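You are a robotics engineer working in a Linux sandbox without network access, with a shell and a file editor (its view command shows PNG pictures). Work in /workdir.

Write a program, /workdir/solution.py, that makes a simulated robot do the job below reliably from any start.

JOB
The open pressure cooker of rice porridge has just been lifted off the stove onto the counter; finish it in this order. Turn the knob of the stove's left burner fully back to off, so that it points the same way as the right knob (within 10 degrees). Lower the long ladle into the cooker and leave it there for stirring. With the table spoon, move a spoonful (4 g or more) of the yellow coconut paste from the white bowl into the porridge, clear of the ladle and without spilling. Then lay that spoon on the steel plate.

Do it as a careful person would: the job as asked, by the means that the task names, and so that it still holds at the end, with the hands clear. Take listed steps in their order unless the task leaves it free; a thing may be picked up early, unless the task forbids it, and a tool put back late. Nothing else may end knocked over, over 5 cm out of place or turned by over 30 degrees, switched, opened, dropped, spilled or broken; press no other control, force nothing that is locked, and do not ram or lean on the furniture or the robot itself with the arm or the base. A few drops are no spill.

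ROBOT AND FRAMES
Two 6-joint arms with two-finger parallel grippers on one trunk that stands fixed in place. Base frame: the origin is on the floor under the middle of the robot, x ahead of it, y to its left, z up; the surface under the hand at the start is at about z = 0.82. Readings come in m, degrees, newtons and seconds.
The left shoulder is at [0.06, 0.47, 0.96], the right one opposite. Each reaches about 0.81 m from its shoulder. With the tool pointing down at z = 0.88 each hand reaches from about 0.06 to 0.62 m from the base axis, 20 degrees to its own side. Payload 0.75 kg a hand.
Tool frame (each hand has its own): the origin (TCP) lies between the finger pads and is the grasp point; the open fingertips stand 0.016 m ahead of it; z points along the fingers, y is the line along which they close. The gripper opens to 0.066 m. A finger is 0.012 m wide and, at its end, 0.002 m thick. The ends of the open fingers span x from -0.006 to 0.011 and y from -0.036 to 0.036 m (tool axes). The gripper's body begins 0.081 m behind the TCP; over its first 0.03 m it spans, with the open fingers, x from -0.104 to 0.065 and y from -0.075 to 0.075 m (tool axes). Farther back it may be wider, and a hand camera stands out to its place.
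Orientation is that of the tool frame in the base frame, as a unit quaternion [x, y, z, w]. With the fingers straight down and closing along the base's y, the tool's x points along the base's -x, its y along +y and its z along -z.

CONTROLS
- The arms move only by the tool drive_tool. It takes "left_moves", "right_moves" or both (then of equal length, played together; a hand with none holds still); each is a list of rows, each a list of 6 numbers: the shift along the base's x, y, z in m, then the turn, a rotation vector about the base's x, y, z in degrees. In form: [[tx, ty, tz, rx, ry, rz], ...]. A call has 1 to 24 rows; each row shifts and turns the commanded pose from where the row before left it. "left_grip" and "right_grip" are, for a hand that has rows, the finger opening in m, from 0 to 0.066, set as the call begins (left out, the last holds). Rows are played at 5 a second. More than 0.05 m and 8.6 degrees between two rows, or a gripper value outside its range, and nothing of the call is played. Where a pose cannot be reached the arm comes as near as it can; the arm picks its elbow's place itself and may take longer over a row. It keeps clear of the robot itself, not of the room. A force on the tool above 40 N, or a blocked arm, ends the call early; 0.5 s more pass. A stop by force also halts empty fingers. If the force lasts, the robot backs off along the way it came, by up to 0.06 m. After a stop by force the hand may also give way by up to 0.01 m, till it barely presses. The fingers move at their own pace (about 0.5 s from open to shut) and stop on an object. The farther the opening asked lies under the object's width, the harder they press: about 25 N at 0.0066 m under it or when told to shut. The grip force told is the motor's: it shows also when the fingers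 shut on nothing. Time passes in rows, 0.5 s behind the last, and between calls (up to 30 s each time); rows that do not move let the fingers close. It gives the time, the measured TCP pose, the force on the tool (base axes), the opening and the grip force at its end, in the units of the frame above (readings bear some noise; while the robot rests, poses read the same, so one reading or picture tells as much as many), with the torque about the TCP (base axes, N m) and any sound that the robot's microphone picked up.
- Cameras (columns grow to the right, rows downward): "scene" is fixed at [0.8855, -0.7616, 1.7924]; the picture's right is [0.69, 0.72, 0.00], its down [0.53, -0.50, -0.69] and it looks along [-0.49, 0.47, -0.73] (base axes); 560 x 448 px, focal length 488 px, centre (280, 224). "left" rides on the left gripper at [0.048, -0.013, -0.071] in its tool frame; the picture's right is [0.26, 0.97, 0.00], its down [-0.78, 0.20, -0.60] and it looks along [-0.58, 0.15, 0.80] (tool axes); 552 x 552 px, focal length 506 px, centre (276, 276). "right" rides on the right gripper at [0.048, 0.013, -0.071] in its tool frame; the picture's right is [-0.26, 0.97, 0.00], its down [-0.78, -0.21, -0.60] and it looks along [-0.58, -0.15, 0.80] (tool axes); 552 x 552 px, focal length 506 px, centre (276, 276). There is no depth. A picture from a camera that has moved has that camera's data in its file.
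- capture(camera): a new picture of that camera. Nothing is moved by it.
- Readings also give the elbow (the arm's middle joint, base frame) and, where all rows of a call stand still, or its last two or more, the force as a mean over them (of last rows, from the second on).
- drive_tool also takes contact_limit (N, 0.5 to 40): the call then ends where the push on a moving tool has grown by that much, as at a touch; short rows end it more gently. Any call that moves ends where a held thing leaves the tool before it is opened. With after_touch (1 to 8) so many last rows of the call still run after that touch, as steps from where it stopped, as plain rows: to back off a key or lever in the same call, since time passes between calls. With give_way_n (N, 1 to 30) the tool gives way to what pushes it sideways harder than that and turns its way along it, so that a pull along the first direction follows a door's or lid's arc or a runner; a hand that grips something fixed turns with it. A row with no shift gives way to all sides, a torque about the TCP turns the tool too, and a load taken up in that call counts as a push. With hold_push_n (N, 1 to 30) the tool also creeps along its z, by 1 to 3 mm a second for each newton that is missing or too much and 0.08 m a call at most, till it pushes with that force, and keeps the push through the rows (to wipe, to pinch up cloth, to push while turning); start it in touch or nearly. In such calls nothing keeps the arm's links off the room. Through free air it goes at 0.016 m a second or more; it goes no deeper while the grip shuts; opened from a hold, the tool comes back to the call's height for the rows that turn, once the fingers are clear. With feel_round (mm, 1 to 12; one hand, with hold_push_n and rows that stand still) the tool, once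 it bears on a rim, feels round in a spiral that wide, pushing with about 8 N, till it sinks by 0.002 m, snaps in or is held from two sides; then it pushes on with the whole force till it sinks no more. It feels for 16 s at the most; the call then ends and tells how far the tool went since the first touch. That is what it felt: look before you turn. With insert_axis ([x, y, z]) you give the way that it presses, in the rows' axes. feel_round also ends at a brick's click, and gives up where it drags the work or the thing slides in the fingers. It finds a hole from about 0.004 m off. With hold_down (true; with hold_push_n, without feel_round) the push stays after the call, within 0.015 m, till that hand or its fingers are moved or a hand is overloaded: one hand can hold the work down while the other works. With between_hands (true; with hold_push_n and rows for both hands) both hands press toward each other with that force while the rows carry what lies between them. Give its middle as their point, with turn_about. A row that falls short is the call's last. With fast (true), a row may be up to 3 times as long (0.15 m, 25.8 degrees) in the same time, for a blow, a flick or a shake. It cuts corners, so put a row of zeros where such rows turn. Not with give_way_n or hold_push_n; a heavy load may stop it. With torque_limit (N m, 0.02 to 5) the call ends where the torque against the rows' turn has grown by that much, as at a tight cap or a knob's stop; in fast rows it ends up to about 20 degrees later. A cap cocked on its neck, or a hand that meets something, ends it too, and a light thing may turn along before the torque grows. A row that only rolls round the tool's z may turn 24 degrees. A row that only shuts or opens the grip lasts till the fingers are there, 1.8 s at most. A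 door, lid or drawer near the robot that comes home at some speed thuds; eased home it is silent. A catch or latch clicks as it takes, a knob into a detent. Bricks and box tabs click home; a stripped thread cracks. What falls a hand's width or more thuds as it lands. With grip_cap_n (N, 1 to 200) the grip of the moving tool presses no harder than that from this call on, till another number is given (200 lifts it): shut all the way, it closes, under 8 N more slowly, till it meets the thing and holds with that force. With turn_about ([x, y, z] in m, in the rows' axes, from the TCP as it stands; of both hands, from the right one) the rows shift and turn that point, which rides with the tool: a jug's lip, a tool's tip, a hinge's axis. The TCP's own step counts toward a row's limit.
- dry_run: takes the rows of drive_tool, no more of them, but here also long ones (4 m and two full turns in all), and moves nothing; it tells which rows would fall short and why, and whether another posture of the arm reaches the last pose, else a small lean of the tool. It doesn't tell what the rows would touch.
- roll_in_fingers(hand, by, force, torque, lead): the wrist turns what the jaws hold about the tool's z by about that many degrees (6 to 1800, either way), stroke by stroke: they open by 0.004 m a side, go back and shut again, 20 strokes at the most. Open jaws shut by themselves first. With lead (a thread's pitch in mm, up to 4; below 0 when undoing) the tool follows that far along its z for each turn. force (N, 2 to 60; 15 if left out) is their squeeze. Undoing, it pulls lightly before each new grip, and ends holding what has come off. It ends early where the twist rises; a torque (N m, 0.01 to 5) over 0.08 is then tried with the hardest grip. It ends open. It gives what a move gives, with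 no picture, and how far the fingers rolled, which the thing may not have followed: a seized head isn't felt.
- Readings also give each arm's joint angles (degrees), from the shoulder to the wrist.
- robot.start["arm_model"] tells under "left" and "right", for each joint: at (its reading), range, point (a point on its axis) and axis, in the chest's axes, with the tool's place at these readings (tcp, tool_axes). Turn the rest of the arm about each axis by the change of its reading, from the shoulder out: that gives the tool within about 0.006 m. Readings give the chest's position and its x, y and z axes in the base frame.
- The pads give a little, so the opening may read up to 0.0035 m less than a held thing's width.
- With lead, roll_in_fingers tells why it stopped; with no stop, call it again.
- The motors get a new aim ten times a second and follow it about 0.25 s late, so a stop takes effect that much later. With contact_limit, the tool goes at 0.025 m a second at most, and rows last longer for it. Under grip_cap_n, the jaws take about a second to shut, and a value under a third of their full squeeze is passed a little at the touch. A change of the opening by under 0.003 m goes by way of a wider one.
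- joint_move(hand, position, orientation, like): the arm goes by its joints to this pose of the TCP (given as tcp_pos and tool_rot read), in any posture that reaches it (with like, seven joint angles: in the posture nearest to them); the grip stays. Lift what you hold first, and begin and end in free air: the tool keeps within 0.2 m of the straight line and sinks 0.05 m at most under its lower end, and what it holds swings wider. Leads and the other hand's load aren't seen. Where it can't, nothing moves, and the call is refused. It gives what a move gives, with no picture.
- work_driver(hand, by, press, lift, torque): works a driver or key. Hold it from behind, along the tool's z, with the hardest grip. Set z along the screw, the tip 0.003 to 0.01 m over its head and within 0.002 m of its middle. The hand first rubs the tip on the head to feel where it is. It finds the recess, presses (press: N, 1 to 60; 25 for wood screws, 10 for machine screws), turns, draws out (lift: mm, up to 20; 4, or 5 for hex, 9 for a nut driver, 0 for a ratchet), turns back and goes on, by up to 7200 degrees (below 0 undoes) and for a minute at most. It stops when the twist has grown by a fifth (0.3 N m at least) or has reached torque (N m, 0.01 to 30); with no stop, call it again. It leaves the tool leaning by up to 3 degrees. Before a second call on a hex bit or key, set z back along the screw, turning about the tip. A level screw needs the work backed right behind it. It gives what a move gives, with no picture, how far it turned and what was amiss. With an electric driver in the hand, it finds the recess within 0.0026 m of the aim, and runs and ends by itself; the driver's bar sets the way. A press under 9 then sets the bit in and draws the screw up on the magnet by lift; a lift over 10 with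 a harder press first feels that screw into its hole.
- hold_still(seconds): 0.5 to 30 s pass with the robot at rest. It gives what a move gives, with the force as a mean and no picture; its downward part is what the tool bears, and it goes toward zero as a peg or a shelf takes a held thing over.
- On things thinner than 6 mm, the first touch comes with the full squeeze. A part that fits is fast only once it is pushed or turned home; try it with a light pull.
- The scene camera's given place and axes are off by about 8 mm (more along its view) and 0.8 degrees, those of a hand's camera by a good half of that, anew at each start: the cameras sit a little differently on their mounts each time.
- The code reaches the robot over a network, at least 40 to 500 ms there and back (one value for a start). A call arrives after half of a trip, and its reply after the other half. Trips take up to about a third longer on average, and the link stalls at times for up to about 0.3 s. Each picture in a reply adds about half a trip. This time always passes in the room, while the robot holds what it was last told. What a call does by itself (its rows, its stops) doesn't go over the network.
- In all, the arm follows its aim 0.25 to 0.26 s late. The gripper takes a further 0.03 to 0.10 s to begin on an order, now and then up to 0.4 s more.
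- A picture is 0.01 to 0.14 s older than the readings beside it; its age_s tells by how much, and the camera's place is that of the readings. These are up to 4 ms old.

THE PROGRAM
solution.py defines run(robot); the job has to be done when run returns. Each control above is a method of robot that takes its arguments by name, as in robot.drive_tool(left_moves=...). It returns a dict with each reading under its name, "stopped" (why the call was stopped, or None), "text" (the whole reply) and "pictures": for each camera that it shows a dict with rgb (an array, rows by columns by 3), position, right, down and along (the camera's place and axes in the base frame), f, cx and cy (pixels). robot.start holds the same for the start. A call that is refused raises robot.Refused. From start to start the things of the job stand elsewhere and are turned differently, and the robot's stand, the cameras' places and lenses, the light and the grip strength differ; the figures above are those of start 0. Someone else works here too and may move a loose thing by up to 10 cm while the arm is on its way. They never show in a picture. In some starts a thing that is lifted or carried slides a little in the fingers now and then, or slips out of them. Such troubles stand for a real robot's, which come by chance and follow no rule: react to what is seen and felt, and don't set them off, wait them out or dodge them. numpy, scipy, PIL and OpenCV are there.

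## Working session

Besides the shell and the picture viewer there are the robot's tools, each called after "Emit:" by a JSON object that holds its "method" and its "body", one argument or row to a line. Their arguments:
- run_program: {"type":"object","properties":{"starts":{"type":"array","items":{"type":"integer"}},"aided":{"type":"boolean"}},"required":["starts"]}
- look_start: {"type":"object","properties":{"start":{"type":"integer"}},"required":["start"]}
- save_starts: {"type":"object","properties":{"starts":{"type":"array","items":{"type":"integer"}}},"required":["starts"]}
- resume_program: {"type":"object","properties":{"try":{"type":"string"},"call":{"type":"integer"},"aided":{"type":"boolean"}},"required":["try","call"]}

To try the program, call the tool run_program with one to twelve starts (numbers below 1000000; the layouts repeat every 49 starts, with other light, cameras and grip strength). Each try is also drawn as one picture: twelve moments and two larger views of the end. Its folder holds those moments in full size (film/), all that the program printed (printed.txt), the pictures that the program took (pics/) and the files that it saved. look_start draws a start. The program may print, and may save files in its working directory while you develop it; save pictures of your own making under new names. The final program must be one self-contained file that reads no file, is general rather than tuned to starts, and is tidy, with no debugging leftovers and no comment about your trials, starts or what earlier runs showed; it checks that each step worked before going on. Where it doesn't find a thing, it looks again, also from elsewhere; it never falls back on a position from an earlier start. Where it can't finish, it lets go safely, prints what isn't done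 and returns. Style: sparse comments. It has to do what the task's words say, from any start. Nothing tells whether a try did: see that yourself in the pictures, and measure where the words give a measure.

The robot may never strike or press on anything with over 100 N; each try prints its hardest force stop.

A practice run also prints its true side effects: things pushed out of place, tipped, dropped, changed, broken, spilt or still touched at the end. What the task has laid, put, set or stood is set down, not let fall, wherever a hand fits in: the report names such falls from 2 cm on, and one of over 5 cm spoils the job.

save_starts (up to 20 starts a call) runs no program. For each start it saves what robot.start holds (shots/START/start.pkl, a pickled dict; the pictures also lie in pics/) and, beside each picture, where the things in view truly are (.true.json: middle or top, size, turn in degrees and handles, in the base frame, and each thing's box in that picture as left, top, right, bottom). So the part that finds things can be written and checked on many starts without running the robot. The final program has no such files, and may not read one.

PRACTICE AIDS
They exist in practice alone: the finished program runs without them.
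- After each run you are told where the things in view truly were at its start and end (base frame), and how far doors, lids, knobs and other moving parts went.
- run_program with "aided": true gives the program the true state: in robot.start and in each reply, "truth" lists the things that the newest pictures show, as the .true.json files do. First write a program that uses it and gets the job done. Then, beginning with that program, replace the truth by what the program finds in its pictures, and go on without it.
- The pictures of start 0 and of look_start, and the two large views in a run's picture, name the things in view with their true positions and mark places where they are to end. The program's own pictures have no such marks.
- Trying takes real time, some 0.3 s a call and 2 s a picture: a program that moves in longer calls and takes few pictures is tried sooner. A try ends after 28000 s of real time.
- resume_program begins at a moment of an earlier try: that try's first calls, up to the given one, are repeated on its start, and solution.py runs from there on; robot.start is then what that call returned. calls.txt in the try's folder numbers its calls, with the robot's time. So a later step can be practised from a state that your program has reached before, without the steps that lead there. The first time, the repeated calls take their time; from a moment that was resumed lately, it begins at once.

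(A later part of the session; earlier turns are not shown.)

```bash
cd /workdir; cat src/6_job.py
```

```text
# ---------------------------------------------------------------- the job

HOME = {'left': Pose([0.3, 0.36, 1.1], pointing(-20, 85)), 'right': Pose([0.3, -0.42, 1.12], pointing(10, 85))}
LOOK_AT = {'left': [(0.29, 0.11), (0.3, -0.06), (0.3, 0.3), (0.43, 0.05), (0.43, 0.3)],
           'right': [(0.3, -0.39), (0.28, -0.16), (0.32, -0.58), (0.44, -0.42), (0.32, 0.02)]}


def grasp(x, dip, lean=0):
    """Tool pose in a utensil's frame with the fingertips on the counter beside its handle."""
    R = rx(lean * DEG) @ pointing(0, dip)
    return Pose([x, 0, 0] - R @ [0.01 if dip < 90 else -0.005, 0, 0.016], R)


def standing(tool, level, gap=0.028):
    """The tool pose raised or lowered so that its lower fingertip is at this level."""
    tips = tool @ [(x, y * (gap / 2 + 0.002), 0.016) for x in (0.01, -0.005) for y in (-1, 1)]
    return tool + UP * (level - tips[:, 2].min())


def resting(name, pose):
    """A sighted pose as a utensil can lie: level, or the spoon rolled onto one side of its bowl."""
    return lying(pose.p, pose.heading, 0, 15 * np.sign(pose.roll) * (name == 'spoon' and abs(pose.roll) > 7))


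class Job:
    def __init__(self, robot):
        self.robot = robot
        self.left, self.right = Arm(robot, 'left'), Arm(robot, 'right')
        pictures = robot.start['pictures']
        self.left.survey(self.left.look(pictures['left']), 'bowl', 'plate', 'knob')
        self.right.survey(self.right.look(pictures['right']), 'cooker')
        scene = View(pictures['scene'])
        for name in ('bowl', 'cooker'):
            known = self.left.places.get(name, self.right.places.get(name))
            pose = Pose(known) if known is not None else find_rim(scene, name, spread([30, 30, 12], 2))
            for arm in (self.left, self.right):
                if pose and name not in arm.places:
                    arm.assume(name, pose.p, 0.03)
        self.in_cooker, self.ladle_heading = np.zeros((0, 4)), 50

    def use(self, arm):
        other = self.right if arm is self.left else self.left
        for name, place in other.places.items():
            if name not in arm.places:
                arm.assume(name, place, 0.03)
        arm.mind(other, self.in_cooker + np.r_[arm.places.get('cooker', np.zeros(3)), 0])
        return arm

    def park(self, arm):
        if norm(arm.tool.p - HOME[arm.side].p) > 0.03:
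            self.use(arm).travel(HOME[arm.side], grip=None if arm.held else OPEN)

    # ---- the knob

    def knob_posture(self):
        """Heading, dip and roll of the fingers that keep the hand off the bowl and the stove, and the elbow bent."""
        arm, best = self.left, (-np.inf, None)
        for angles in itertools.product(range(-56, -19, 4), range(14, 42, 3), (-45, -20, 0)):
            (heading, dip, roll), R = angles, pointing(*angles)
            q, other = (arm.solve(Pose(arm.places['knob'] + np.array(point) * MM - R @ TIP, R))
                        for point in ((-21, -16, -7), (-17, 24, 5)))
            if q is not None and abs(q[3]) < 105 * DEG and q[4] > 8 * DEG:
                _, _, elbow, forearm, wrist, _ = q / DEG
                clear = min(arm.clearance(q, 0, False), arm.clearance(other, 0, False)) / MM
                merit = (2 * min(clear - 5, 1.3 * (elbow - 39), 4) + 0.15 * min(wrist, 20) + 0.1 * min(elbow, 55)
                         + 0.12 * dip - 0.1 * abs(roll + 12) - 0.2 * abs(heading + 24) - 0.02 * abs(forearm - 20))
                best = max(best, (merit, (q, angles)), key=lambda entry: entry[0])
        return best[1]

    def dial_view(self, heading, dip, roll, back=0.0):
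        """A pose to read the dial from, with the wrist as nearly as in the strokes as there is room for."""
        views = []
        for steeper, farther in itertools.product((0, 3, -3, 7, -7, 13, 22), back + np.array([0, 0.02, 0.04, 0.07, 0.11])):
            R = pointing(heading, max(dip + 5, 35) + steeper, roll)
            views.append((-0.5 * abs(steeper) - 120 * farther,
                          [Pose(self.left.places['knob'] - R @ [-0.004 - 0.3 * farther, 0.01, 0.084 + farther], R)]))
        return self.planned(self.left.best_way(views), 'knob')[0]

    def planned(self, plan, what):
        if plan[1] is None:
            raise Trouble(f'the {what} is out of reach')
        return plan[1]

    def find_knob(self):
        arm = self.use(self.left)
        for back, side in ((85, 0), (140, 0.1), (170, -0.1), (140, 0.25), (200, 0)):
            R = pointing(-30, min(40 + 0.22 * back, 70))
            tips = arm.places.get('knob', [0.66, side, HEIGHT['knob']]) + np.array([-54 - back, 20 + 0.5 * back, 38 + 0.6 * back]) * MM
            if arm.clearance(arm.solve(Pose(tips - R @ TIP, R))) > 0.02:
                arm.travel(Pose(tips - R @ TIP, R))
                if 'knob' in arm.survey(arm.look(), 'bowl', 'knob'):
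                    arm.assume('knob', arm.places['knob'], 0.012)
                    return
                arm.places.pop('knob', None)
        raise Trouble('the knob is not to be seen')

    def turn_knob_off(self):
        arm = self.left
        self.find_knob()
        posture, angles = self.planned((0, self.knob_posture()), 'knob')
        arm.travel(self.dial_view(*angles))
        for attempt in range(10):
            seen = arm.survey(arm.look(), 'knob').get('knob')
            if seen is None or seen.angle is None:
                arm.travel(self.dial_view(angles[0] + (8, 16, 0)[attempt % 3], angles[1] + 6, 0, 0.015 + 0.008 * attempt))
                continue
            if abs(seen.angle) < 6:
                arm.move(arm.tool + [-0.04, 0.025, 0.045])
                return
            # Shut fingers press the fin's right end down, then its left end over to upright.
            posture, angles = self.knob_posture() or (posture, angles)
            y, more = -12 + 8 * np.tan(max(angles[0], -48) * DEG), min(attempt, 3)
            down = [(-29, y + 2, 26), (-20, y, 16), (-19, y, 4), (-20, y, -8), (-20, y, -14 - more),
                    (-21, y + 1, -14 - more), (-25, y + 1, 12), (-31, y + 5, 31), (-31, 16, 32), (-29, 34, 26)]
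            across = [(-26, 32, 12), (-22, 24, 2), (-18, 17, 2), (-17, 11, 8), (-18, 4, 13), (-21, -4 - more, 14),
                      (-22, -5 - more, 14), (-34, 2, 20), (-44, 14, 36)]
            lead = down if seen.angle > 55 else [(-34, 34, 30)]
            path = [arm.with_tips_at(posture, seen.p + np.array(point) * MM) for point in lead + across]
            arm.play(arm.sweep(arm.joints, path[0]) + path[1:], grip=0)
            for _ in range(3):
                if norm(arm.tool @ TIP - arm.places['knob']) < 0.045:
                    arm.move(arm.tool + [-0.018, 0.008, 0.018])
            arm.play(arm.sweep(arm.joints, arm.solve(self.dial_view(*angles))), grip=OPEN)
        raise Trouble('the knob does not come to OFF')
```

```bash
cd /workdir; cat src/2_see.py src/3_knob.py
```

```text
# ---------------------------------------------------------------- outlines

class Shape:
    """An outline that runs anticlockwise seen from above. Polarity 1: brighter inside, -1: darker, 0: either.

    With a wall angle (degrees from level), only that part of a rim counts whose outer wall is hidden.
    On a shiny thing the outermost edge counts rather than the strongest."""

    def __init__(self, lines, spacing, polarity=0, wall=None, shiny=False):
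        points, tangents = [], []
        for line in lines:
            line = np.asarray(line, float)
            run = np.r_[0, np.cumsum(norm(np.diff(line, axis=0)))]
            at = np.arange(spacing / 2, run[-1], spacing)
            part = np.searchsorted(run, at) - 1
            along = (line[part + 1] - line[part]) / np.diff(run)[part, None]
            points.append(line[part] + along * (at - run[part])[:, None])
            tangents.append(along)
        self.points, self.tangents, self.polarity, self.shiny = np.vstack(points), np.vstack(tangents), polarity, shiny
        self.outward = np.cross(self.tangents, UP)
        self.wall = None if wall is None else self.outward * np.sin(wall * DEG) - UP * np.cos(wall * DEG)


def ring(radius, start=0, end=360):
    a = np.linspace(start, end, 181) * DEG
    return np.c_[np.cos(a), np.sin(a), 0 * a] * radius


def both_sides(profile):
    return np.vstack([profile[::-1], profile[1:] * [1, -1, 1]])


def finger_edges(gap):
    edge = np.array([[14.2, 18.6, -20], [8, 0, 16], [-2.3, -0.2, 15.4], [-20.4, 5, -35]]) * MM + [0, gap / 2, 0]
    return [edge, edge * [1, -1, 1]]


RIM_RADIUS = {'bowl': 0.066, 'plate': 0.104, 'cooker': 0.09}
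HEIGHT = {'bowl': 0.879, 'plate': 0.84, 'cooker': 0.96, 'knob': 0.873}
# A utensil's frame lies on the counter under its middle, x toward its bowl. Profiles give x, half width and height.
PROFILE = {'ladle': np.array([(-159, 0, 2.5), (-156, 8.5, 2.5), (-150, 14, 2.5), (-140, 15.5, 2.5), (-100, 14.6, 2.5),
                              (-60, 14, 4.5), (-20, 12.8, 10.5), (30, 11.5, 19), (75, 10.7, 27), (90, 11.4, 29.5)]) * MM,
           'spoon': np.array([(-94.5, 0, 3), (-93, 3.2, 3), (-89, 6.3, 2.7), (-70, 6.1, 2.7), (-45, 5.4, 6),
                              (-15, 4.1, 11.2), (15, 3.1, 16.4), (27, 3.1, 17.5), (33, 4.1, 16.5), (38, 9.6, 15.2),
                              (47, 16.5, 14.2), (54, 19, 13.8), (62, 19.7, 13.6), (75, 17.4, 13.7), (86, 12, 13.8),
                              (92, 7, 14), (94.5, 0, 14)]) * MM}
NECK = {'ladle': 0.09, 'spoon': 0.033}
CUP, CUP_RADIUS, SCOOP = np.array([0.124, 0, 0.036]), 0.0345, np.array([0.062, 0, 0.0136])
SHAPES = {'ladle': Shape([both_sides(PROFILE['ladle']), lying(CUP, 0, -10) @ ring(CUP_RADIUS, -155, 155)], 0.004, 1),
          'spoon': Shape([both_sides(PROFILE['spoon'])], 0.002, 1, shiny=True),
          'bowl': Shape([ring(RIM_RADIUS['bowl'])], 0.003, 1, wall=66),
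          'plate': Shape([ring(RIM_RADIUS['plate'])], 0.005, 1, wall=50),
          'cooker': Shape([ring(RIM_RADIUS['cooker'])], 0.004, -1)}


# ---------------------------------------------------------------- pictures

class View:
    def __init__(self, picture, pose=None):
        self.rgb = np.asarray(picture['rgb'], np.float32)
        axes = np.array([picture['right'], picture['down'], picture['along']], float).T
        self.pose = pose or Pose(picture['position'], Rotation.from_matrix(axes).as_matrix())
        self.f, self.centre = picture['f'], np.array([picture['cx'], picture['cy']]) - 0.5
        self.grey = cv2.GaussianBlur(self.rgb.mean(2), (0, 0), 1.0)
        self.free = np.zeros(self.grey.shape, np.float32)
        self.free[3:-3, 3:-3] = 1

    def project(self, points):
        c = (np.asarray(points) - self.pose.p) @ self.pose.R
        return c[..., :2] / np.maximum(c[..., 2:], 1e-3) * self.f + self.centre

    def on_plane(self, uv, point, normal=UP):
        uv = (np.asarray(uv, float) - self.centre) / self.f
        ray = np.concatenate([uv, np.ones(uv.shape[:-1] + (1,))], -1) @ self.pose.R.T
        return self.pose.p + ray * ((point - self.pose.p) @ normal / (ray @ normal))[..., None]

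    def sample(self, image, uv):
        return map_coordinates(image, [uv[..., 1], uv[..., 0]], order=1, mode='nearest')

    def colours(self, points):
        """Colours at those of the points that are in sight."""
        uv = self.project(points)
        uv = np.rint(uv[self.sample(self.free, uv) > 0.99]).astype(int)
        return self.rgb[uv[:, 1], uv[:, 0]]

    def hide(self, corners, margin=4):
        covered = cv2.fillPoly(np.zeros(self.grey.shape, np.uint8), [np.int32(np.clip(corners, -9999, 9999))], 1)
        self.free = self.free * (1 - cv2.dilate(covered, np.ones((2 * margin + 1,) * 2, np.uint8)))

    def hide_fingers(self, tool, gap):
        for edge in finger_edges(gap):
            a, b, c, d = self.project(tool @ edge)
            far = [b + (a - b) / norm(a - b) * 900, c + (d - c) / norm(d - c) * 900]
            self.hide([far[0], b, c, far[1], far[0] + far[1] - b])

    def trace(self, shape, pose):
        """The outline's pixels, their outward normals, and which of them are in sight."""
        points = pose @ shape.points
        uv = self.project(points)
        along = self.project(points + shape.tangents @ pose.R.T * 1e-4) - uv
        normal = np.c_[-along[:, 1], along[:, 0]] / np.maximum(norm(along), 1e-9)[:, None]
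        seen = self.sample(self.free, uv) > 0.99
        if shape.wall is not None:
            seen &= ((self.pose.p - points) * (shape.wall @ pose.R.T)).sum(1) < 0.05 * norm(self.pose.p - points)
        return uv, normal, seen

    def edges(self, uv, normal, reach, shape):
        """Offset and relative strength of the best edge across each outline pixel."""
        steps = np.arange(-reach - 1, reach + 1.01, 0.25)
        across = uv[:, None] + normal[:, None] * steps[:, None]
        side = np.c_[-normal[:, 1], normal[:, 0]][:, None] * 1.5
        value = sum(self.sample(self.grey, across + k * side) for k in (-1, 0, 1)) / 3
        drop = (value[:, :-8] - value[:, 8:]) * (self.sample(self.free, across[:, 4:-4]) > 0.99)
        drop = drop * shape.polarity if shape.polarity else np.abs(drop)
        strength, out = drop / (value[:, 4:-4] + 30), steps[4:-4] / reach
        if shape.shiny:
            peak = (drop >= np.roll(drop, 1, 1)) & (drop >= np.roll(drop, -1, 1))
            drop = np.tanh(strength / 0.25) * peak * (1 + 0.2 * out)
        best = (drop * (1 - 0.4 * out ** 2)).argmax(1)
        return steps[4:-4][best], strength[np.arange(len(uv)), best]

    def flatten(self, image, origin, cell, size):
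        """The picture laid onto a plane: columns along the origin's x, rows along its y."""
        camera = self.pose.inverse @ origin
        lens = np.array([[self.f, 0, self.centre[0]], [0, self.f, self.centre[1]], [0, 0, 1]])
        warp = lens @ np.c_[camera.R[:, :2] * cell, camera.p]
        return cv2.warpPerspective(image, warp, tuple(size), flags=cv2.INTER_LINEAR | cv2.WARP_INVERSE_MAP)


def spread(shift, tilt, spin=None):
    """Standard deviations of a pose from mm and degrees."""
    return np.r_[np.broadcast_to(shift, 3) * MM, np.array([tilt, tilt, tilt if spin is None else spin]) * DEG]


def align(view, points, targets, normals, pose, guess, doubt, noise=0.7):
    """Robust fit of a pose to pixel targets, held near a guess. Gives the pose, its information and the misses."""
    prior = np.linalg.inv(doubt) if doubt.ndim == 2 else np.diag(doubt ** -2.0)
    for softness in (3, 2, 1.2, 1):
        world = pose @ points
        c = view.pose.inverse @ world
        miss = ((targets - view.project(world)) * normals).sum(1)
        push = np.c_[normals, -(normals * c[:, :2]).sum(1) / c[:, 2]] * view.f / c[:, 2:] @ view.pose.R.T
        J = np.c_[push, np.cross(world - pose.p, push)]
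        weight = min(1, 25 / max(len(points), 1)) / (noise ** 2 + (miss / softness) ** 2)
        information = J.T @ (J * weight[:, None])
        pose = pose.nudged(np.linalg.solve(information + prior, J.T @ (weight * miss) + prior @ pose.to(guess)))
    return pose, information, miss


def fit(view, shape, guess, doubt, reaches=(12, 7, 4, 2.5), faint=0.12):
    """Pull an outline onto the picture's edges. The pose carries its information, support and visible share."""
    pose, information = guess, np.zeros((6, 6))
    for reach in reaches:
        uv, normal, seen = view.trace(shape, pose)
        offset, strength = view.edges(uv, normal, reach, shape)
        use = seen & (strength > faint)
        targets = uv + normal * offset[:, None]
        pose, information, miss = align(view, shape.points[use], targets[use], normal[use], pose, guess, doubt,
                                        max(0.7, reach / 4))
    use[use] = np.abs(miss) < 1.5 * reaches[-1] / 2.5
    pose.information, pose.seen, pose.agree = information, seen, use
    pose.share, pose.support = seen.mean(), use.sum() / max(seen.sum(), 1)
    return pose


def search(view, shape, height, headings=(0,), count=4, cell=0.002, least=0.3):
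    """The most promising places for an outline lying level at this height."""
    lift = 0.8 * shape.points[:, 2].max()
    grid = np.stack(np.meshgrid(np.arange(0.12, 0.63, 0.02), np.arange(-0.9, 0.9, 0.02), height + lift), -1).reshape(-1, 3)
    grid = grid[view.sample(view.free, view.project(grid)) > 0.5]
    if not len(grid):
        return []
    corner = grid.min(0) - [0.06, 0.06, 0]
    size = np.ceil((grid.max(0) + 0.06 - corner)[:2] / cell).astype(int)
    origin = Pose(corner - [cell / 4, cell / 4, 0])
    flat = cv2.GaussianBlur(view.flatten(np.log(view.grey + 30), origin, cell / 2, size * 2), (0, 0), 0.8)
    free = cv2.erode(view.flatten(view.free, origin, cell / 2, size * 2), np.ones((7, 7), np.uint8)) > 0.99
    gradient = (cv2.Sobel(flat, -1, 1, 0) + 1j * cv2.Sobel(flat, -1, 0, 1)) * free / 8
    field = gradient ** 2 / (np.abs(gradient) ** 2 + (25 * cell) ** 2)
    layers = [cv2.GaussianBlur(cv2.resize(np.float32(part), tuple(size), interpolation=cv2.INTER_AREA), (0, 0), 1.2)
              for part in (field.real, field.imag, free)]
    sight = grid.mean(0) - view.pose.p
    best, best_heading = np.full(size[::-1], -1.0), np.zeros(size[::-1])
    for heading in headings:
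        points, outward = shape.points @ rz(heading * DEG).T, shape.outward @ rz(heading * DEG).T
        cells = np.rint((points - (points[:, 2:] - lift) * sight / sight[2])[:, :2] / cell).astype(int)
        low = np.minimum(cells.min(0), 0)
        wanted = (outward[:, 0] + 1j * outward[:, 1]) ** 2
        sums = []
        for layer, values in zip(layers, (wanted.real, wanted.imag, 1)):
            kernel = np.zeros((np.maximum(cells.max(0), 0) - low + 1)[::-1], np.float32)
            np.add.at(kernel, tuple((cells - low).T[::-1]), values / len(cells))
            sums.append(cv2.filter2D(layer, -1, kernel, anchor=tuple(-low), borderType=cv2.BORDER_CONSTANT))
        score = (sums[0] + sums[1]) / np.sqrt(np.maximum(sums[2], least))
        best_heading[score > best] = heading
        best = np.maximum(best, score)
    found = []
    for _ in range(count):
        row, column = np.unravel_index(best.argmax(), best.shape)
        found.append(lying(corner + [column * cell, row * cell, -lift], best_heading[row, column]))
        cv2.circle(best, (int(column), int(row)), int(0.015 / cell), -1, -1)
    return found


def find_mount(picture, side, gap):
    """The hand camera's true place on the tool, from where it sees the fingers."""
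    nominal = MOUNT[side]
    view = View(picture, nominal)
    shape = Shape([edge - nominal.p for edge in finger_edges(gap)], 0.0012)
    level = cv2.GaussianBlur(np.log(view.rgb + 20), (0, 0), 1.3)
    field = ((cv2.Sobel(level, -1, 1, 0) + 1j * cv2.Sobel(level, -1, 0, 1)) ** 2).sum(2) / 64
    field /= np.abs(field) + 0.02 * np.sqrt(np.abs(field)) + 1e-9
    field = np.pad(cv2.GaussianBlur(np.dstack([field.real, field.imag]), (0, 0), 2.0), ((1, 1), (1, 1), (0, 0)))
    normal = view.trace(shape, Pose(nominal.p))[1] @ [1, 1j]
    wanted = np.c_[(normal ** 2).real, (normal ** 2).imag][::2]
    steps = np.arange(-16, 16.1, 1) * MM
    shifts = np.stack(np.meshgrid(steps, steps, steps[::2]), -1).reshape(-1, 3) + nominal.p
    uv = np.clip(np.rint(view.project(shape.points[::2] + shifts[:, None])).astype(int) + 1, 0, len(field) - 1)
    inside = ((uv > 0) & (uv < len(field) - 1)).all(-1).sum(1)
    score = (field[uv[..., 1], uv[..., 0]] * wanted).sum((1, 2)) / np.sqrt(inside + 1)
    found = []
    for _ in range(8):
        shift = shifts[score.argmax()]
        score[norm(shifts - shift) < 0.003] = -1
        found.append(fit(view, shape, Pose(shift), spread(3, 0.3), (8, 5, 3, 2.5), faint=0.025))
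    fingers = max(found, key=lambda pose: pose.support)
    mount = Pose(nominal.p) @ fingers.inverse @ nominal
    mount.support = fingers.support
    return mount


def is_yellow(rgb):
    r, g, b = np.moveaxis(rgb, -1, 0)
    return (np.minimum(r, g) - b > 0.16 * g + 8) & (g > 0.72 * r) & (g > 70)


def looks_like(view, name, pose):
    inside = view.colours(pose @ np.vstack([ring(RIM_RADIUS[name] * k) for k in (0.2, 0.45, 0.7)]))
    if len(inside) < 40:
        return False
    r, g, b = inside.T
    if name == 'plate':
        return ((g > 60) & (b > 0.7 * r)).mean() > 0.5
    return (is_yellow(inside) if name == 'bowl' else (r > 1.12 * g + 2) & (r > 1.12 * b + 2)).mean() > 0.12


def find_rim(view, name, doubt):
    found = [fit(view, SHAPES[name], guess, doubt) for guess in search(view, SHAPES[name], HEIGHT[name], cell=0.004)]
    found = [pose for pose in found
             if pose.support > 0.6 and pose.share > 0.3 and pose.p[0] < 0.66 and looks_like(view, name, pose)]
    return max(found, key=lambda pose: pose.support * np.sqrt(pose.share), default=None)


def soundness(name, pose, whole=True):
    """The support of the worst part of a utensil's outline: its bowl or a side of its handle."""
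    x, y = SHAPES[name].points[:, :2].T
    parts = x > NECK[name], (x < NECK[name]) & (y > 0), (x < NECK[name]) & (y < 0)
    if not whole:
        parts = [part & pose.seen for part in parts if (part & pose.seen).sum() > 7]
    return min((pose.agree[part].sum() / max(pose.seen[part].sum(), 0.4 * part.sum()) for part in parts), default=0)


def best_fit(view, name, guesses, doubt, whole=True):
    """The soundest fit from these guesses. The spoon may lie rolled to one side."""
    found = []
    for guess in guesses:
        reach = max(0.004 * view.f / norm(guess @ [0.03, 0, 0] - view.pose.p), 5)
        rolling = np.r_[0, 0, 0, guess.R[:, 0]] * (6 if name == 'spoon' else 2) * DEG
        for roll in (0, -14, 14) if name == 'spoon' and whole else (0,):
            found.append(fit(view, SHAPES[name], guess @ lying((0, 0, 0), 0, 0, roll), doubt + np.outer(rolling, rolling),
                             (reach, 0.6 * reach, max(0.3 * reach, 3), 2.5)))
    best = max(found, key=lambda pose: soundness(name, pose, whole) + pose.support, default=None)
    least = (0.45, 0.62) if whole else (0.35, 0.5)
    return best if best and soundness(name, best, whole) > least[0] and best.support > least[1] else None
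# ---------------------------------------------------------------- the knob's dial

# The dial's frame lies on the stove's front at the knob's axis, with the base's axes.
HIGH_ENDS = np.array([[0, 23.0, 0], [0, 47.4, 0]]) * MM
OFF_LABEL = np.array([0, 0, 23.4]) * MM
FIN_FRONT, MARK_RADIUS = -26 * MM, 9.4 * MM
FACING = np.array([[0, 0, 1.0], [1, 0, 0], [0, 1, 0]])


def print_at(view, image, dial, middle, size, wider, gaps, axes=FACING):
    """Middle and half of the long axis, in the dial's frame, of the brightest print in a window (sizes in mm).

    What is wider than the given box is background; gaps between letters are closed."""
    cell = 0.4

    def box(*sides):
        return np.ones([int(side / cell / 2) * 2 + 1 for side in sides[::-1]], np.uint8)

    window = Pose(middle - axes @ np.r_[size, 0] * MM / 2, axes)
    flat, free = (view.flatten(a, dial @ window, cell * MM, np.int32(np.divide(size, cell))) for a in (image, view.free))
    flat = cv2.morphologyEx(flat, cv2.MORPH_TOPHAT, box(*wider)) * free
    flat -= np.median(flat)
    peak = np.sort(flat, None)[-60]
    count, labels = cv2.connectedComponents(cv2.morphologyEx(np.uint8(flat > 0.5 * peak), cv2.MORPH_CLOSE, box(gaps, 0)))
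    if peak < 8 or count < 2:
        return None
    weight = np.clip(flat / peak - 0.25, 0, 0.5)
    patch = cv2.dilate(np.uint8(labels == np.bincount(labels.flat, weight.flat)[1:].argmax() + 1), box(1, 1))
    rows, columns = np.nonzero(patch)
    if free[rows, columns].min() < 0.5:
        return None
    at, weight = np.c_[columns, rows] * cell * MM, weight[rows, columns]
    sizes, directions = np.linalg.eigh(np.cov(at.T, aweights=weight, ddof=0))
    half = directions[:, 1] * np.sign(directions[0, 1]) * np.sqrt(3 * sizes[1])
    return window @ np.r_[np.average(at, 0, weight), 0], axes[:, :2] @ half


def find_mark(view, white, dial):
    """The white line on the knob's fin: bright, with the fin dark on both sides and at its other end."""
    turns = np.array([rx((90 - angle) * DEG) @ FACING for angle in range(-20, 125, 5)])
    strips = np.array([[(r + shift, side, 0) for r in range(-4, 5, 2)]
                       for shift, side in ((0, 0), (0, 3.3), (0, -3.3), (-14, 0))]) * MM
    shifts = np.array(list(itertools.product([0], range(-4, 5), range(-4, 5)))) * MM + [FIN_FRONT, 0, 0]
    middles = turns[:, None, :, 0] * MARK_RADIUS + shifts
    points = middles[:, :, None, None] + np.einsum('aij,spj->aspi', turns, strips)[:, None]
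    level = np.log(view.sample(white, view.project(dial @ points)) + 15).mean(-1)
    score = level[..., 0] - level[..., 1:].max(-1)
    a, b = np.unravel_index(score.argmax(), score.shape)
    return print_at(view, white, dial, middles[a, b], (20, 6), (8, 8), 0, turns[a]) if score[a, b] > 0.12 else None


def read_dial(view, orange, guess, doubt):
    """Fit the dial to its HIGH and OFF prints and the knob's mark; the pose carries the knob's angle from OFF."""
    white, dial = cv2.GaussianBlur(view.rgb.min(2), (0, 0), 0.7), guess
    for stage in range(5):
        angle = None
        high = print_at(view, orange, dial, HIGH_ENDS.mean(0), (46, 24), (12, 12), 4)
        if high is None or not 0.008 < high[1][1] < 0.018:
            return None
        pairs = list(zip(HIGH_ENDS, (high[0] - high[1], high[0] + high[1])))
        off = stage > 0 and print_at(view, white, dial, OFF_LABEL, (36, 14) if stage < 3 else (24, 9), (18, 0), 3)
        if off and 0.004 < off[1][1] < 0.01:
            pairs.append((OFF_LABEL, off[0]))
        mark = stage > 2 and find_mark(view, white, dial)
        if mark and 0.004 < norm(mark[1]) < 0.011:
            along = mark[1] / norm(mark[1])
            angle = np.arctan2(along[1], along[2]) / DEG
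            pairs.append((along * MARK_RADIUS + [FIN_FRONT, 0, 0], mark[0]))
        points, seen = (np.repeat(part, 2, 0) for part in zip(*pairs))
        noise = 0.5 + 0.25 * MM * view.f / norm(dial.p - view.pose.p)
        dial, information, miss = align(view, points, view.project(dial @ seen), np.tile(np.eye(2), (len(pairs), 1)),
                                        dial, guess, doubt, noise)
    agree = np.abs(miss).reshape(-1, 2).max(1) < 4 * noise
    dial.information, dial.support, dial.angle = information, agree.sum() / 4, angle if agree[-1] else None
    return dial


def find_dial(view, doubt, near=None):
    """The dial of the leftmost knob in the picture, or of the one near a place."""
    r, g, b = np.moveaxis(cv2.GaussianBlur(view.rgb, (0, 0), 0.8), -1, 0)
    orange = np.min([r - b, 2 * (g - b), 3 * (r - g)], 0)
    blur = 0.003 * view.f / (0.45 if near is None else norm(near - view.pose.p))
    tint = np.maximum(orange, -10) / (r + 40) * view.free
    score = cv2.GaussianBlur(tint, (0, 0), blur) - cv2.GaussianBlur(tint, (0, 0), 4 * blur)
    peaks = np.argwhere((score == cv2.dilate(score, np.ones((int(6 * blur),) * 2, np.uint8))) & (score > 0.03))
    found = []
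    for uv in sorted(peaks[:, ::-1], key=lambda uv: -score[uv[1], uv[0]]):
        plane = (UP * HEIGHT['knob'], UP) if near is None else (near, FACING[:, 2])
        place = view.on_plane(uv, *plane) - HIGH_ENDS.mean(0)
        if (0.5 < place[0] < 0.8 if near is None else norm(place - near) < 0.07) and len(found) < 5:
            found.append(read_dial(view, orange, Pose(place), doubt))
    found = [dial for dial in found if dial and dial.support > 0.7]
    return max(found, key=lambda dial: dial.support + dial.p[1], default=None)
```

```bash
cd /workdir; cat src/7_pick.py src/8_steps.py
```

```text
    # ---- finding things

    def sight(self, arm, view, name, near=None):
        doubt = arm.sighting_doubt(view.pose @ [0, 0, 0.25]) + np.diag(spread(0, 0, 6) ** 2)
        if near:
            shifts = np.array(list(itertools.product([0], (0, -4, 4, -8, 8), (0, -4, 4)))) * MM
            return best_fit(view, name, [near @ Pose(shift) for shift in shifts], doubt, whole=False)
        return best_fit(view, name, search(view, SHAPES[name], COUNTER, range(0, 360, 3), 5, least=0.6), doubt)

    def find_utensil(self, arm, name, last=None):
        spots = ([last[:2]] if last is not None else []) + LOOK_AT[arm.side]
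        along = -90 if arm is self.left else 90
        for heading, spot in itertools.product((along, along / 3), spots):
            view = arm.watch(np.r_[spot, COUNTER], 0.4 if name == 'ladle' else 0.33, 68, heading)
            if view:
                arm.survey(view, 'cooker', 'bowl', 'plate')
                pose = self.sight(arm, view, name)
                if pose:
                    return resting(name, pose)
        raise Trouble(f'the {name} is not to be seen')

    def find_vessel(self, arm, name, distance=0.33):
        """Look at a vessel where it was last seen, then round about. Gives the view."""
        self.use(arm)
        spots = [(arm.places[name][:2], distance + back) for back in (0, 0.1)] if name in arm.places else []
        spots += [((0.42, y), 0.42) for y in sorted(np.arange(-0.3, 0.7, 0.2), key=lambda y: abs(y - SHOULDER[arm.side][1] / 2))]
        for spot, distance in spots:
            view = arm.watch(np.r_[spot, HEIGHT[name]], distance, 50)
            if view and arm.survey(view, name):
                return view
        raise Trouble(f'the {name} is not to be seen')

    def follow(self, watcher, arm, name, distance=0.33):
        """Let the watcher look at a vessel; if it has been moved, tell the other arm. Gives whether it has."""
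        before = watcher.places[name]
        self.find_vessel(watcher, name, distance)
        moved = norm(watcher.places[name] - before) > 0.015
        if moved:
            arm.assume(name, arm.places[name] + watcher.places[name] - before, 0.01)
        self.use(arm)
        return moved

    # ---- taking and putting down

    def best_grasp(self, arm, thing, options):
        """Of the options (liking, grasp), the best at this place: tool poses from the grasp outward."""
        tools = [(liking, standing(thing @ hold, thing.p[2])) for liking, hold in options]
        return arm.best_way([(liking, [tool + out * back for back in (0, 0.025, 0.055, 0.09)])
                             for liking, tool in tools for out in (UP, -tool.R[:, 2])], gap=0.045)[1]

    def take(self, arm, name, thing, way):
        """Close in with a look at each stage, pinch the handle and lift. Gives where it lies if that has changed."""
        way = [thing.inverse @ tool for tool in way]
        x = (way[0] @ TIP)[0]
        half, height = (np.interp(x, PROFILE[name][:, 0], column) for column in PROFILE[name].T[1:])
        pinched = np.array([x, 0, height])
        view = arm.watch(thing @ [NECK[name] - 0.03, 0, 0], 0.21, 50, bearing(thing.R @ way[0].R[:, 1]) - 90)
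        for near in (False, True):
            if near:
                arm.travel(thing @ way[3], grip=OPEN)
                arm.move(thing @ way[1], step=0.02)
                view = arm.look()
            seen = self.sight(arm, view, name, near and thing) if view else thing
            rests = seen and (lying(seen.p, seen.heading, 0, thing.roll) if near else resting(name, seen))
            if not seen or norm(seen.p - thing.p) > 0.025 or norm(rests.to(thing)[3:]) > 10 * DEG:
                arm.move(arm.tool + UP * 0.05 * near)
                return None if near else rests
            thing = Pose(seen @ pinched, rests.R) @ Pose(-pinched)
        goal = thing @ way[0]
        arm.move(goal + UP * 0.011, step=0.012, grip=2 * half + 0.018)
        arm.settle(goal + UP * 0.011)
        arm.touch(goal)
        arm.set_grip(0)
        lies = arm.tool.inverse @ (thing + UP * (arm.tool.p - standing(goal, thing.p[2], 2 * half).p)[2])
        if abs(arm.gap - 2 * half) < 0.005:
            arm.held, arm.in_hand = name, lies + [0, -(lies @ pinched)[1], 0]
        else:
            arm.set_grip(2 * half + 0.022)
        arm.move(arm.tool + UP * 0.01, thing @ way[2], step=0.015)
        return None

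    def pick_up(self, arm, name):
        last, thing = arm.tool.p if arm.in_hand else None, None
        for _ in range(9):
            thing = thing or self.find_utensil(self.use(arm), name, last)
            way = self.best_grasp(arm, thing, self.ladle_grasps() if name == 'ladle' else self.spoon_grasps())
            last, thing = thing.p, self.take(arm, name, thing, way) if way else self.shift(arm, name, thing)
            if arm.held:
                return
        raise Trouble(f'the {name} cannot be picked up')

    def free_places(self, arm, name):
        """Places on the counter where a utensil lies clear of everything and is easy to take, the best first."""
        side, edge = np.sign(SHOULDER[arm.side][1]), self.left.places['knob'][0] - 0.455
        ys = (0.1, 0.04, 0.16, -0.02) if name == 'spoon' else (0.42, 0.5, 0.34)
        for y, x in itertools.product(ys, (0.075, 0.05, 0.11)):
            pose = lying((edge + x, side * y, COUNTER), -95 * side)
            if room_left(balls(name, pose)[:, :3], arm.places).min() > 0.03:
                yield pose

    def shift(self, arm, name, thing):
        """Take a utensil from above and lay it where it can be taken for use. Gives where it lies then."""
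        grasps = [(-0.1 * abs(dip - 80) - 100 * abs(x - 0.01) - 3 * bool(flip), lying((x, 0, 0), flip) @ grasp(0, dip))
                  for x, dip, flip in itertools.product((0.01, -0.015, -0.035), (80, 68, 95), (0, 180))]
        for place in self.free_places(arm, name):
            if self.best_grasp(arm, place, self.ladle_grasps() if name == 'ladle' else self.spoon_grasps()):
                way = self.best_grasp(arm, thing, [(liking + arm.rate([place @ hold + UP * z for z in (0, 0.07)]), hold)
                                                   for liking, hold in grasps])
                if way:
                    seen = self.take(arm, name, thing, way)
                    if not arm.held:
                        return seen
                    self.put_down(arm, place)
                    return place
        raise Trouble(f'the {name} lies where the hand cannot get at it')

    def put_down(self, arm, place):
        goal = place @ arm.in_hand.inverse
        arm.travel(goal + UP * 0.06)
        arm.move(goal + UP * 0.012, step=0.015)
        arm.lower(goal)
        self.release(arm)

    def release(self, arm):
        arm.held = None
        arm.set_grip(arm.gap + 0.022)
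        arm.move(arm.tool + UP * 0.02, arm.tool + UP * 0.045 - arm.tool.R[:, 2] * 0.025, step=0.015)

    def persist(self, step):
        """Carry a step out, beginning it anew when the utensil slips from the fingers."""
        for _ in range(3):
            try:
                return step()
            except Slipped as why:
                print(f'Trying again: {why}.')
        return step()

    # ---- the ladle

    def ladle_way(self, in_hand):
        """The best way to put the cup on the floor by the cooker's wall and the handle on the rim, with its merit."""
        arm, ways = self.right, []
        for heading in (50, 40, 60, 30, 70, 20, -130, -140, -120, -150, -110):
            way = [lying(np.r_[arm.places['cooker'][:2], z] + toward(heading) * out, heading, pitch) @ Pose(-CUP)
                   @ in_hand.inverse for out, z, pitch in ((0, 1.03, 15), (0.022, 0.955, 33), (0.04, 0.885, 49), (0.045, 0.857, 49))]
            ways.append((-0.15 * abs(heading % 180 - 48) - 2 * (heading < 0), way))
        return arm.best_way(ways, but='cooker')

    def ladle_grasps(self):
        options = []
        for x, dip, lean in itertools.product((12, -4, 28), (48, 54, 60, 68, 76), (0, -10, 10, -18, 18)):
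            hold = grasp(x * MM, dip, lean)
            merit = self.ladle_way(hold.inverse)[0]
            options.append((merit - 0.15 * abs(x - 16) - 0.1 * abs(dip - 52) - 0.5 * abs(lean), hold))
        return options

    def put_ladle(self):
        arm = self.right
        self.find_vessel(self.left, 'cooker', 0.36)
        self.park(self.left)
        self.find_vessel(arm, 'cooker')
        self.pick_up(arm, 'ladle')
        arm.look()
        for _ in range(4):
            way = self.ladle_way(arm.in_hand)[1]
            if way is None:
                raise Trouble('the cooker is out of reach')
            arm.travel(way[0])
            if not self.follow(self.left, arm, 'cooker', 0.36):
                break
        arm.look()
        arm.move(*way[1:3], step=0.018)
        arm.settle(way[2], 0.003)
        arm.lower(way[3])
        ladle = arm.tool @ arm.in_hand
        self.release(arm)
        self.ladle_heading = ladle.heading
        self.in_cooker = balls('ladle', ladle - arm.places['cooker']) + [0, 0, 0, 0.015]
        self.park(arm)
        self.find_vessel(self.left, 'cooker', 0.36)

    # ---- the spoon

    def spoon_at(self, in_hand, point, heading, pitch=0, roll=0):
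        """Tool pose that has the middle of the spoon's bowl at a point."""
        return lying(point, heading, pitch, roll) @ Pose(-SCOOP) @ in_hand.inverse

    def scooping_way(self, in_hand, deeper=0):
        """From above the bowl, two strokes through the paste and out again with the spoon level."""
        arm, ways = self.left, []
        stroke = [(-24, 1, 44), (-24, -24 - deeper, 44), (-14, -26 - deeper, 41), (0, -28 - deeper, 37), (11, -28 - deeper, 35)]
        steps = [(-10, 71, 20), (-20, 26, 40), *stroke, (9, -4, 29), *stroke, (11, -20, 29), (11, -9, 20), (9, 9, 10), (5, 40, 4)]
        for swing in (0, -15, 15, -30, 30, -45, 45, -60):
            heading = bearing(arm.places['bowl'] - SHOULDER['left']) + swing
            ways.append((-0.05 * abs(swing + 5), [
                self.spoon_at(in_hand, arm.places['bowl'] + (toward(heading) * ahead + UP * up) * MM, heading, pitch)
                for ahead, up, pitch in steps]))
        return arm.best_way(ways, but='bowl')

    def tipping_way(self, in_hand):
        """Roll the spoon over with its load above the porridge, to one side of the ladle."""
        arm, ways = self.left, []
        spot = arm.places['cooker'] + toward(self.ladle_heading % 180 + (100 if self.ladle_heading > 0 else 80)) * 0.05
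        for swing, pitch, side, short in itertools.product((0, -12, 12, -24), (10, 0, -10), (1, -1), (0, 0.02, 0.04)):
            heading = bearing(spot - SHOULDER['left']) + swing
            way = [self.spoon_at(in_hand, spot + UP * 0.038 - toward(heading) * (0.01 + short * max(1 - roll / 50, 0)),
                                 heading, pitch, side * roll) for roll in (0, 25, 50, 80, 115)]
            ways.append((-0.1 * abs(swing) - 0.15 * abs(pitch - 5) - 150 * short, way))
        return arm.best_way(ways)

    def laying_way(self, in_hand):
        arm, ways = self.left, []
        for heading in range(-110, 111, 20):
            spoon = lying(np.r_[arm.places['plate'][:2], COUNTER + 0.007] - toward(heading) * 0.005, heading, 4)
            ways.append((-0.03 * abs(heading + 60), [spoon @ in_hand.inverse + UP * up for up in (0.12, 0.06, 0)]))
        return arm.best_way(ways, but='plate')

    def spoon_grasps(self):
        options = []
        for x, dip in itertools.product((-19, -23), (48, 52, 56, 61, 66)):
            hold = grasp(x * MM, dip)
            merit = self.scooping_way(hold.inverse)[0] + self.tipping_way(hold.inverse)[0]
            options.append((merit - 0.4 * abs(x + 19) - 0.3 * abs(dip - 48), hold))
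        return options

    def add_paste(self):
        arm = self.left
        for name in ('plate', 'bowl'):
            self.find_vessel(arm, name, 0.3)
        self.pick_up(arm, 'spoon')
        arm.look()
        arm.travel(self.planned(self.scooping_way(arm.in_hand), 'bowl')[0])
        arm.survey(arm.look_past(), 'bowl')
        way = self.planned(self.scooping_way(arm.in_hand), 'bowl')
        arm.move(*way[1:3], step=0.015)
        arm.settle(way[2])
        arm.move(*way[3:], step=0.008)
        arm.travel(way[0] + UP * 0.04)
        arm.look()
        self.find_vessel(self.right, 'bowl')
        self.find_vessel(self.right, 'cooker', 0.38)
        way = self.planned(self.tipping_way(arm.in_hand), 'cooker')
        self.use(arm).travel(way[0] + UP * 0.03 - way[0].R[:, 2] * 0.05)
        arm.survey(arm.look_past(), 'cooker')
        way = self.planned(self.tipping_way(arm.in_hand), 'cooker')
        arm.move(*way, step=0.02, rest=4)
        self.right.look()
        arm.move(*way[::-1])
        arm.look()

    def lay_spoon(self):
        arm = self.use(self.left)
        if not arm.held:
            self.pick_up(arm, 'spoon')
        arm.travel(self.planned(self.laying_way(arm.in_hand), 'plate')[0])
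        arm.survey(arm.look_past(), 'plate')
        self.put_down(arm, self.planned(self.laying_way(arm.in_hand), 'plate')[-1] @ arm.in_hand)
        self.find_vessel(arm, 'plate', 0.3)

    def withdraw(self):
        for arm in (self.left, self.right):
            self.park(arm)
```

```bash
cd /workdir/dev; cat mk.sh dbg.py x1.py x6.py x9.py t18.py res.py t24.py t23.py t21.py; ls
```

```text
#!/bin/sh
cd /workdir; cat src/[0-8]*.py dev/dbg.py dev/$1.py > solution.py; python3 -m py_compile solution.py

# ======== development wrapper
import pickle, time
np.set_printoptions(precision=1, suppress=True, linewidth=200)
MISS = [0]; LOG = []; WAS = {}; TRUE = {}; NOW = [0.0]
class Spy:
    def __init__(s, robot): s._r = robot; s.start = robot.start; s.Refused = robot.Refused; s.note('start', {}, robot.start)
    def note(s, name, k, r):
        LOG.append((name, k, {a: b for a, b in r.items() if a != 'text'}))
        NOW[0] = r.get('t', NOW[0])
        for t in r.get('truth', []):
            if 'centre' in t:
                n = t['name']; TRUE[n] = t
                if n in ('pressure cooker', 'steel plate', 'white bowl of coconut paste'):
                    if n in WAS and norm(np.subtract(t['centre'], WAS[n])) > 0.006: print(f' MOVED {n} #{len(LOG)-1}', np.subtract(t['centre'], WAS.pop(n)) * 1e3)
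                    WAS.setdefault(n, t['centre'])
        extra = [l[:90] for l in r['text'].split('\n') if l and l != 'heard: click' and 'changed by as much' not in l and ('out of reach' in l or not l.startswith(('left', 'right', 't:', 'chest', 'stops so', 'picture', 'scene')))]
        if extra and name not in ('start', 'capture'): print(f' !! #{len(LOG)-1}', [e.replace('the force on the tool passed its limit ', '')[:58] for e in extra])
    def __getattr__(s, name):
        f = getattr(s._r, name)
        def call(**k):
            r = f(**k); s.note(name, k, r)
            if JOB: LOG[-1][2]['snap'] = snapshot()
            return r
        return call
def true_place(name):
    key = {'bowl': 'white bowl of coconut paste', 'plate': 'steel plate', 'cooker': 'pressure cooker', 'knob': 'left burner knob'}.get(name, name)
    if key not in TRUE: return np.full(3, np.nan)
    t = TRUE[key]; c = np.array(t['centre'])
    if name == 'cooker': c = c + rz(t['yaw'] * DEG) @ [0.008, 0.057, 0]
    if name == 'knob': c[0] += 0.009
    if name in HEIGHT: c[2] = HEIGHT[name]
    return c
VERBOSE = set()
_survey = Arm.survey
def survey(self, view, *names):
    f = _survey(self, view, *names)
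    if 'see' in VERBOSE:
        print(f' see {self.side[0]} t={NOW[0]} #{len(LOG)-1}', ' '.join(f"{n}:{(p.p-true_place(n))*1e3}s{p.support:.2f}" + (f" ang {p.angle and round(p.angle,1)}/{TRUE.get('left burner knob',{}).get('now')}" if n == 'knob' else '') for n, p in f.items()), 'missing', [n for n in names if n not in f], self.state[:7] / DEG)
    return f
Arm.survey = survey
_play = Arm.play
def play(self, path, *a, **k):
    r = _play(self, path, *a, **k)
    if len(path): LOG[-1][2]['wanted'] = (self.side, path[-1] - self.error(path[-1]), self.sliding.copy())
    if 'move' in VERBOSE and len(path):
        print(f" go {self.side[0]} t={NOW[0]} #{len(LOG)-1} n={len(path)} err {(self.tool @ TIP - forward(self.side, path[-1]) @ TIP)*1e3} F {norm(self.reply[self.side+'_force']):.0f} q3 {self.reading[2]/DEG:.0f}", f"knob {TRUE.get('left burner knob',{}).get('now')}" if 'knob' in VERBOSE else '')
    return r
Arm.play = play
MIDDLE = {'spoon': np.array([0, 0, 0.009]), 'ladle': np.array([0, 0, 0.005])}
DRIFT = {}
_play2 = Arm.play
def play2(self, path, *a, **k):
    try: return _play2(self, path, *a, **k)
    finally:
        n = self.held
        if n and any(t['name'] == n for t in LOG[-1][2].get('truth', [])):
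            e = self.tool @ self.in_hand; t = TRUE[n]
            d = np.r_[(e.inverse @ t['centre'] - MIDDLE[n]) * 1e3, t['tilt'] - np.degrees(np.arccos((e.R @ ry(-10 * DEG * (n == 'ladle')))[2, 2])), self.gap * 1e4]
            LOG[-1][2]['in_hand'] = (self.in_hand.p, self.in_hand.R); LOG[-1][2]['state'] = self.state.copy()
            if n not in DRIFT or (np.abs(d - DRIFT[n]) / [7, 99, 7, 6, 8]).max() > 1:
                print(f' hold {n} #{len(LOG)-1}', d.round().astype(int)); DRIFT[n] = d
Arm.play = play2
def rel(name, pose):
    t = TRUE[name]; h = t['yaw'] + (180 if name == 'ladle' else 0)
    return f"{(pose.p - np.r_[t['centre'][:2], COUNTER]) * 1e3} {(pose.heading - h + 180) % 360 - 180:.1f}"
_sight = Job.sight
def sight(self, arm, view, name, near=None):
    p = _sight(self, arm, view, name, near)
    MISS[0] += not p
    if 'sight' in VERBOSE or not p and MISS[0] < 5: print(f' {name} #{len(LOG)-1}', p and f"{rel(name, p)} s{p.support:.2f}/{soundness(name, p):.2f}")
    return p
Job.sight = sight
import copy, base64, zlib
JOB = []
_init = Job.__init__
def init(self, robot): _init(self, robot); JOB[:] = [self]
Job.__init__ = init
def plain(o):
    if isinstance(o, Pose): return ('Pose', o.p.copy(), o.R.copy())
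    if isinstance(o, dict): return {k: plain(v) for k, v in o.items()}
    return copy.deepcopy(o)
def unplain(o):
    if isinstance(o, tuple) and len(o) == 3 and isinstance(o[0], str): return Pose(o[1], o[2])
    if isinstance(o, dict): return {k: unplain(v) for k, v in o.items()}
    return o
def snapshot():
    j = JOB[0]; skip = ('robot', 'reply', 'left', 'right', 'empty')
    return {k: plain({a: b for a, b in vars(o).items() if a not in skip}) for k, o in (('job', j), ('left', j.left), ('right', j.right))}
def restore(robot):
    S = unplain(pickle.loads(zlib.decompress(base64.b64decode(SNAP))))
    job = Job.__new__(Job); vars(job).update(S['job']); job.robot = robot
    for side in ('left', 'right'):
        a = Arm.__new__(Arm); vars(a).update(S[side]); a.robot = robot; a.read(robot.start); setattr(job, side, a)
        if 'command' not in S[side]: a.command = a.holding()
    JOB[:] = [job]; return job
def wrap(body):
    def run(robot):
        try: body(Spy(robot))
        finally: pickle.dump(LOG, open('log.pkl', 'wb'))
    return run
_kp = Job.knob_posture; KP = []
def kp(self):
    r = _kp(self); KP.append(r and r[1]); return r
Job.knob_posture = kp
def body(robot):
    job = Job(robot)
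    try: job.turn_knob_off()
    except Trouble as e: print("TROUBLE", e)
    print([next((t.get('now') for t in r.get('truth', []) if t['name'] == 'left burner knob'), None) for n, k, r in LOG if n == 'capture'][2:], NOW[0], KP[1:3])
run = wrap(body)
def body(robot):
    job = Job(robot); marks = []
    try:
        job.turn_knob_off(); marks.append(len(LOG) - 1)
        for step in (job.put_ladle, job.add_paste, job.lay_spoon):
            job.persist(step); marks.append(len(LOG) - 1)
        job.withdraw()
    except Trouble as e:
        import traceback
        print('TROUBLE', e, [f.name for f in traceback.extract_tb(e.__traceback__)][1:])
    print(marks)
run = wrap(body)
def body(robot):
    job = Job(robot); job.turn_knob_off(); arm = job.left
    job.find_vessel(arm, 'bowl', 0.3); job.pick_up(arm, 'spoon')
    arm.travel(job.planned(job.scooping_way, 'bowl')[0])
    job.use(job.right).watch(arm.places['bowl'] + UP * 0.05, 0.27, 50)
    arm.survey(arm.look_past(), 'bowl'); print('resume at', len(LOG) - 1)
    way = job.planned(job.scooping_way, 'bowl')
    arm.move(*way[1:3], step=0.015); arm.settle(way[2]); arm.move(*way[3:], step=0.007)
    arm.move(way[-1] + UP * 0.04); job.right.look()
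run = wrap(body)
exec(open('/workdir/dev/mock.py').read())
import traceback
for i in map(int,sys.argv[1:]):
    r,job=world(i); t0=time.time(); W['angle']=0
    try:
        for step in (job.turn_knob_off,job.put_ladle,job.add_paste,job.lay_spoon,job.withdraw): step()
        print(i,'ok',round(r.t),W['notes'],round(time.time()-t0,1))
    except Trouble as e: print(i,'FAIL',step.__name__,e,W['notes'],[f.name+':'+str(f.lineno) for f in traceback.extract_tb(e.__traceback__)][1:])
# usage: res.py run call script  -> solution.py that restores the job's state at that call
exec(open('/workdir/dev/load.py').read())
import base64,zlib
run,call,script=sys.argv[1],int(sys.argv[2]),sys.argv[3]; L=load(run)
if 'snap' in L[call][2]: S=L[call][2]['snap']
else:
    S={'job':{'in_cooker':np.zeros((0,4)),'ladle_heading':50}}
    for side in SIGN:
        a=Arm(Fake(L),side); d={k:v for k,v in vars(a).items() if k not in('robot','command')}; d['mount']=('Pose',a.mount.p,a.mount.R); d['trust']=.3; S[side]=d
    d=S['left']; r=L[call][2]; d['state']=r['state']; d['in_hand']=('Pose',)+r['in_hand']; d['held']='spoon'; d['sliding']=r['wanted'][2]
    d['doubt']=np.diag(np.r_[np.diag(d['doubt'])[:10]*.2,[.005**2]*8])
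    d['places']={n:np.r_[d['state'][10+2*i:12+2*i],HEIGHT[n]] for i,n in enumerate(LANDMARKS)}
src=''.join(open(f).read() for f in sorted(glob.glob('/workdir/src/[0-8]*.py')))+open('/workdir/dev/dbg.py').read()
open('/workdir/solution.py','w').write(src+f"\nSNAP = {base64.b64encode(zlib.compress(pickle.dumps(S)))!r}\n"+open(f'/workdir/dev/{script}.py').read())
exec(open('/workdir/dev/mock.py').read())
for i in (0,17,39,31,2,3,4,29,37,1,7,13,20,24):
    l=layout(i); r,job=world(i); arm=job.left
    arm.places={'knob':l['knob'],'bowl':np.r_[l['bowl'],HEIGHT['bowl']],'cooker':np.r_[l['cooker'],.96]}
    t0=time.time()
    q,a=job.knob_posture(); t1=time.time(); v=job.dial_view(*a); qv=arm.solve(v)
    print(i,'q',(q/DEG).round(),a,'clear',round(arm.clearance(q,0,False)*1e3,1),'view',(qv/DEG).round(),((v@TIP-l['knob'])*1e3).round(),'dip',round(np.degrees(np.arcsin(-v.R[2,2]))),round(arm.clearance(qv)*1e3), round(t1-t0,2),round(time.time()-t1,2))
    t0=time.time(); P=[arm.with_tips_at(q,l['knob']+np.array(p)*MM) for p in ((-20,-21,-14),(-29,34,26),(-17,21,2))]
    if i in (0,17): print([((p/DEG).round(1),((forward('left',p)@TIP-l['knob'])*1e3).round(1)) for p in P],time.time()-t0)
exec(open('/workdir/dev/load.py').read())
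L=load(sys.argv[1]); a,b=int(sys.argv[2]),int(sys.argv[3]); side=sys.argv[4] if len(sys.argv)>4 else 'left'
T={}
for i,(n,k,r) in enumerate(L):
    for t in r.get('truth',[]):
        if 'centre' in t: T[t['name']]=t
    if a<=i<=b:
        s=r.get('snap',{}).get(side,{})
        kn=place(T,'knob')
        if side+'_tcp_pos' in r:
            q=joints(r,side)
            print(i,n,len(k.get(side+'_moves',[])),'grip',k.get(side+'_grip'),'tip-knob',(forward(side,q+s.get('state',np.zeros(6))[:6])@TIP-s.get('places',{}).get('knob',kn))*1e3 if s else '', 'q',(q/DEG).round(),'F',r[side+'_force'],'knob',T.get('left burner knob',{}).get('now'), 'bowl',(place(T,'bowl')*1e3).round(), r.get('stopped'))
        else: print(i,n,{k:(v*1e3).round() for k,v in s.get('places',{}).items()}, (kn*1e3).round())
exec(open('/workdir/dev/load.py').read())
# usage: t21.py run:i,j,k run:i ...  [cols size]
ims=[]; A=[a for a in sys.argv[1:] if ':' in a]; B=[int(a) for a in sys.argv[1:] if ':' not in a] or [4,400]
for a in A:
    run,idx=a.split(':'); L=load(run)
    for i in map(int,idx.split(',')):
        while L[i][0]!='capture': i+=1
        for side,pic in L[i][2]['pictures'].items(): ims.append(label(canvas(View(pic))[::-1,::-1].copy(),f"{run} {i} {side[0]}"))
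sheet(ims,*B)
a1.py
a2.py
a3.py
a4.py
a5.py
a6.py
a7.py
b1.py
b2.py
b3.py
b4.py
dbg.py
dials.pkl
e1.py
e2.py
e3.py
e4.py
e5.py
e6.py
e7.py
e8.py
e9.py
kin.py
ladle.pkl
lay.py
load.py
m0.png
m1.png
mk.sh
mock.py
mont.py
poses.pkl
res.py
spoon.pkl
src_039
t1.py
t10.py
t11.py
t12.py
t13.py
t14.py
t15.py
t16.py
t17.py
t18.py
t19.py
t2.py
t20.py
t21.py
t22.py
t23.py
t24.py
t25.py
t26.py
t27.py
t28.py
t29.py
t3.py
t30.py
t31.py
t32.py
t4.py
t5.py
t6.py
t7.py
t8.py
t9.py
tab.py
vis0.py
wedge.py
x1.py
x10.py
x2.py
x3.py
x4.py
x5.py
x6.py
x7.py
x8.py
x9.py
xarm.py
xlib.py
```

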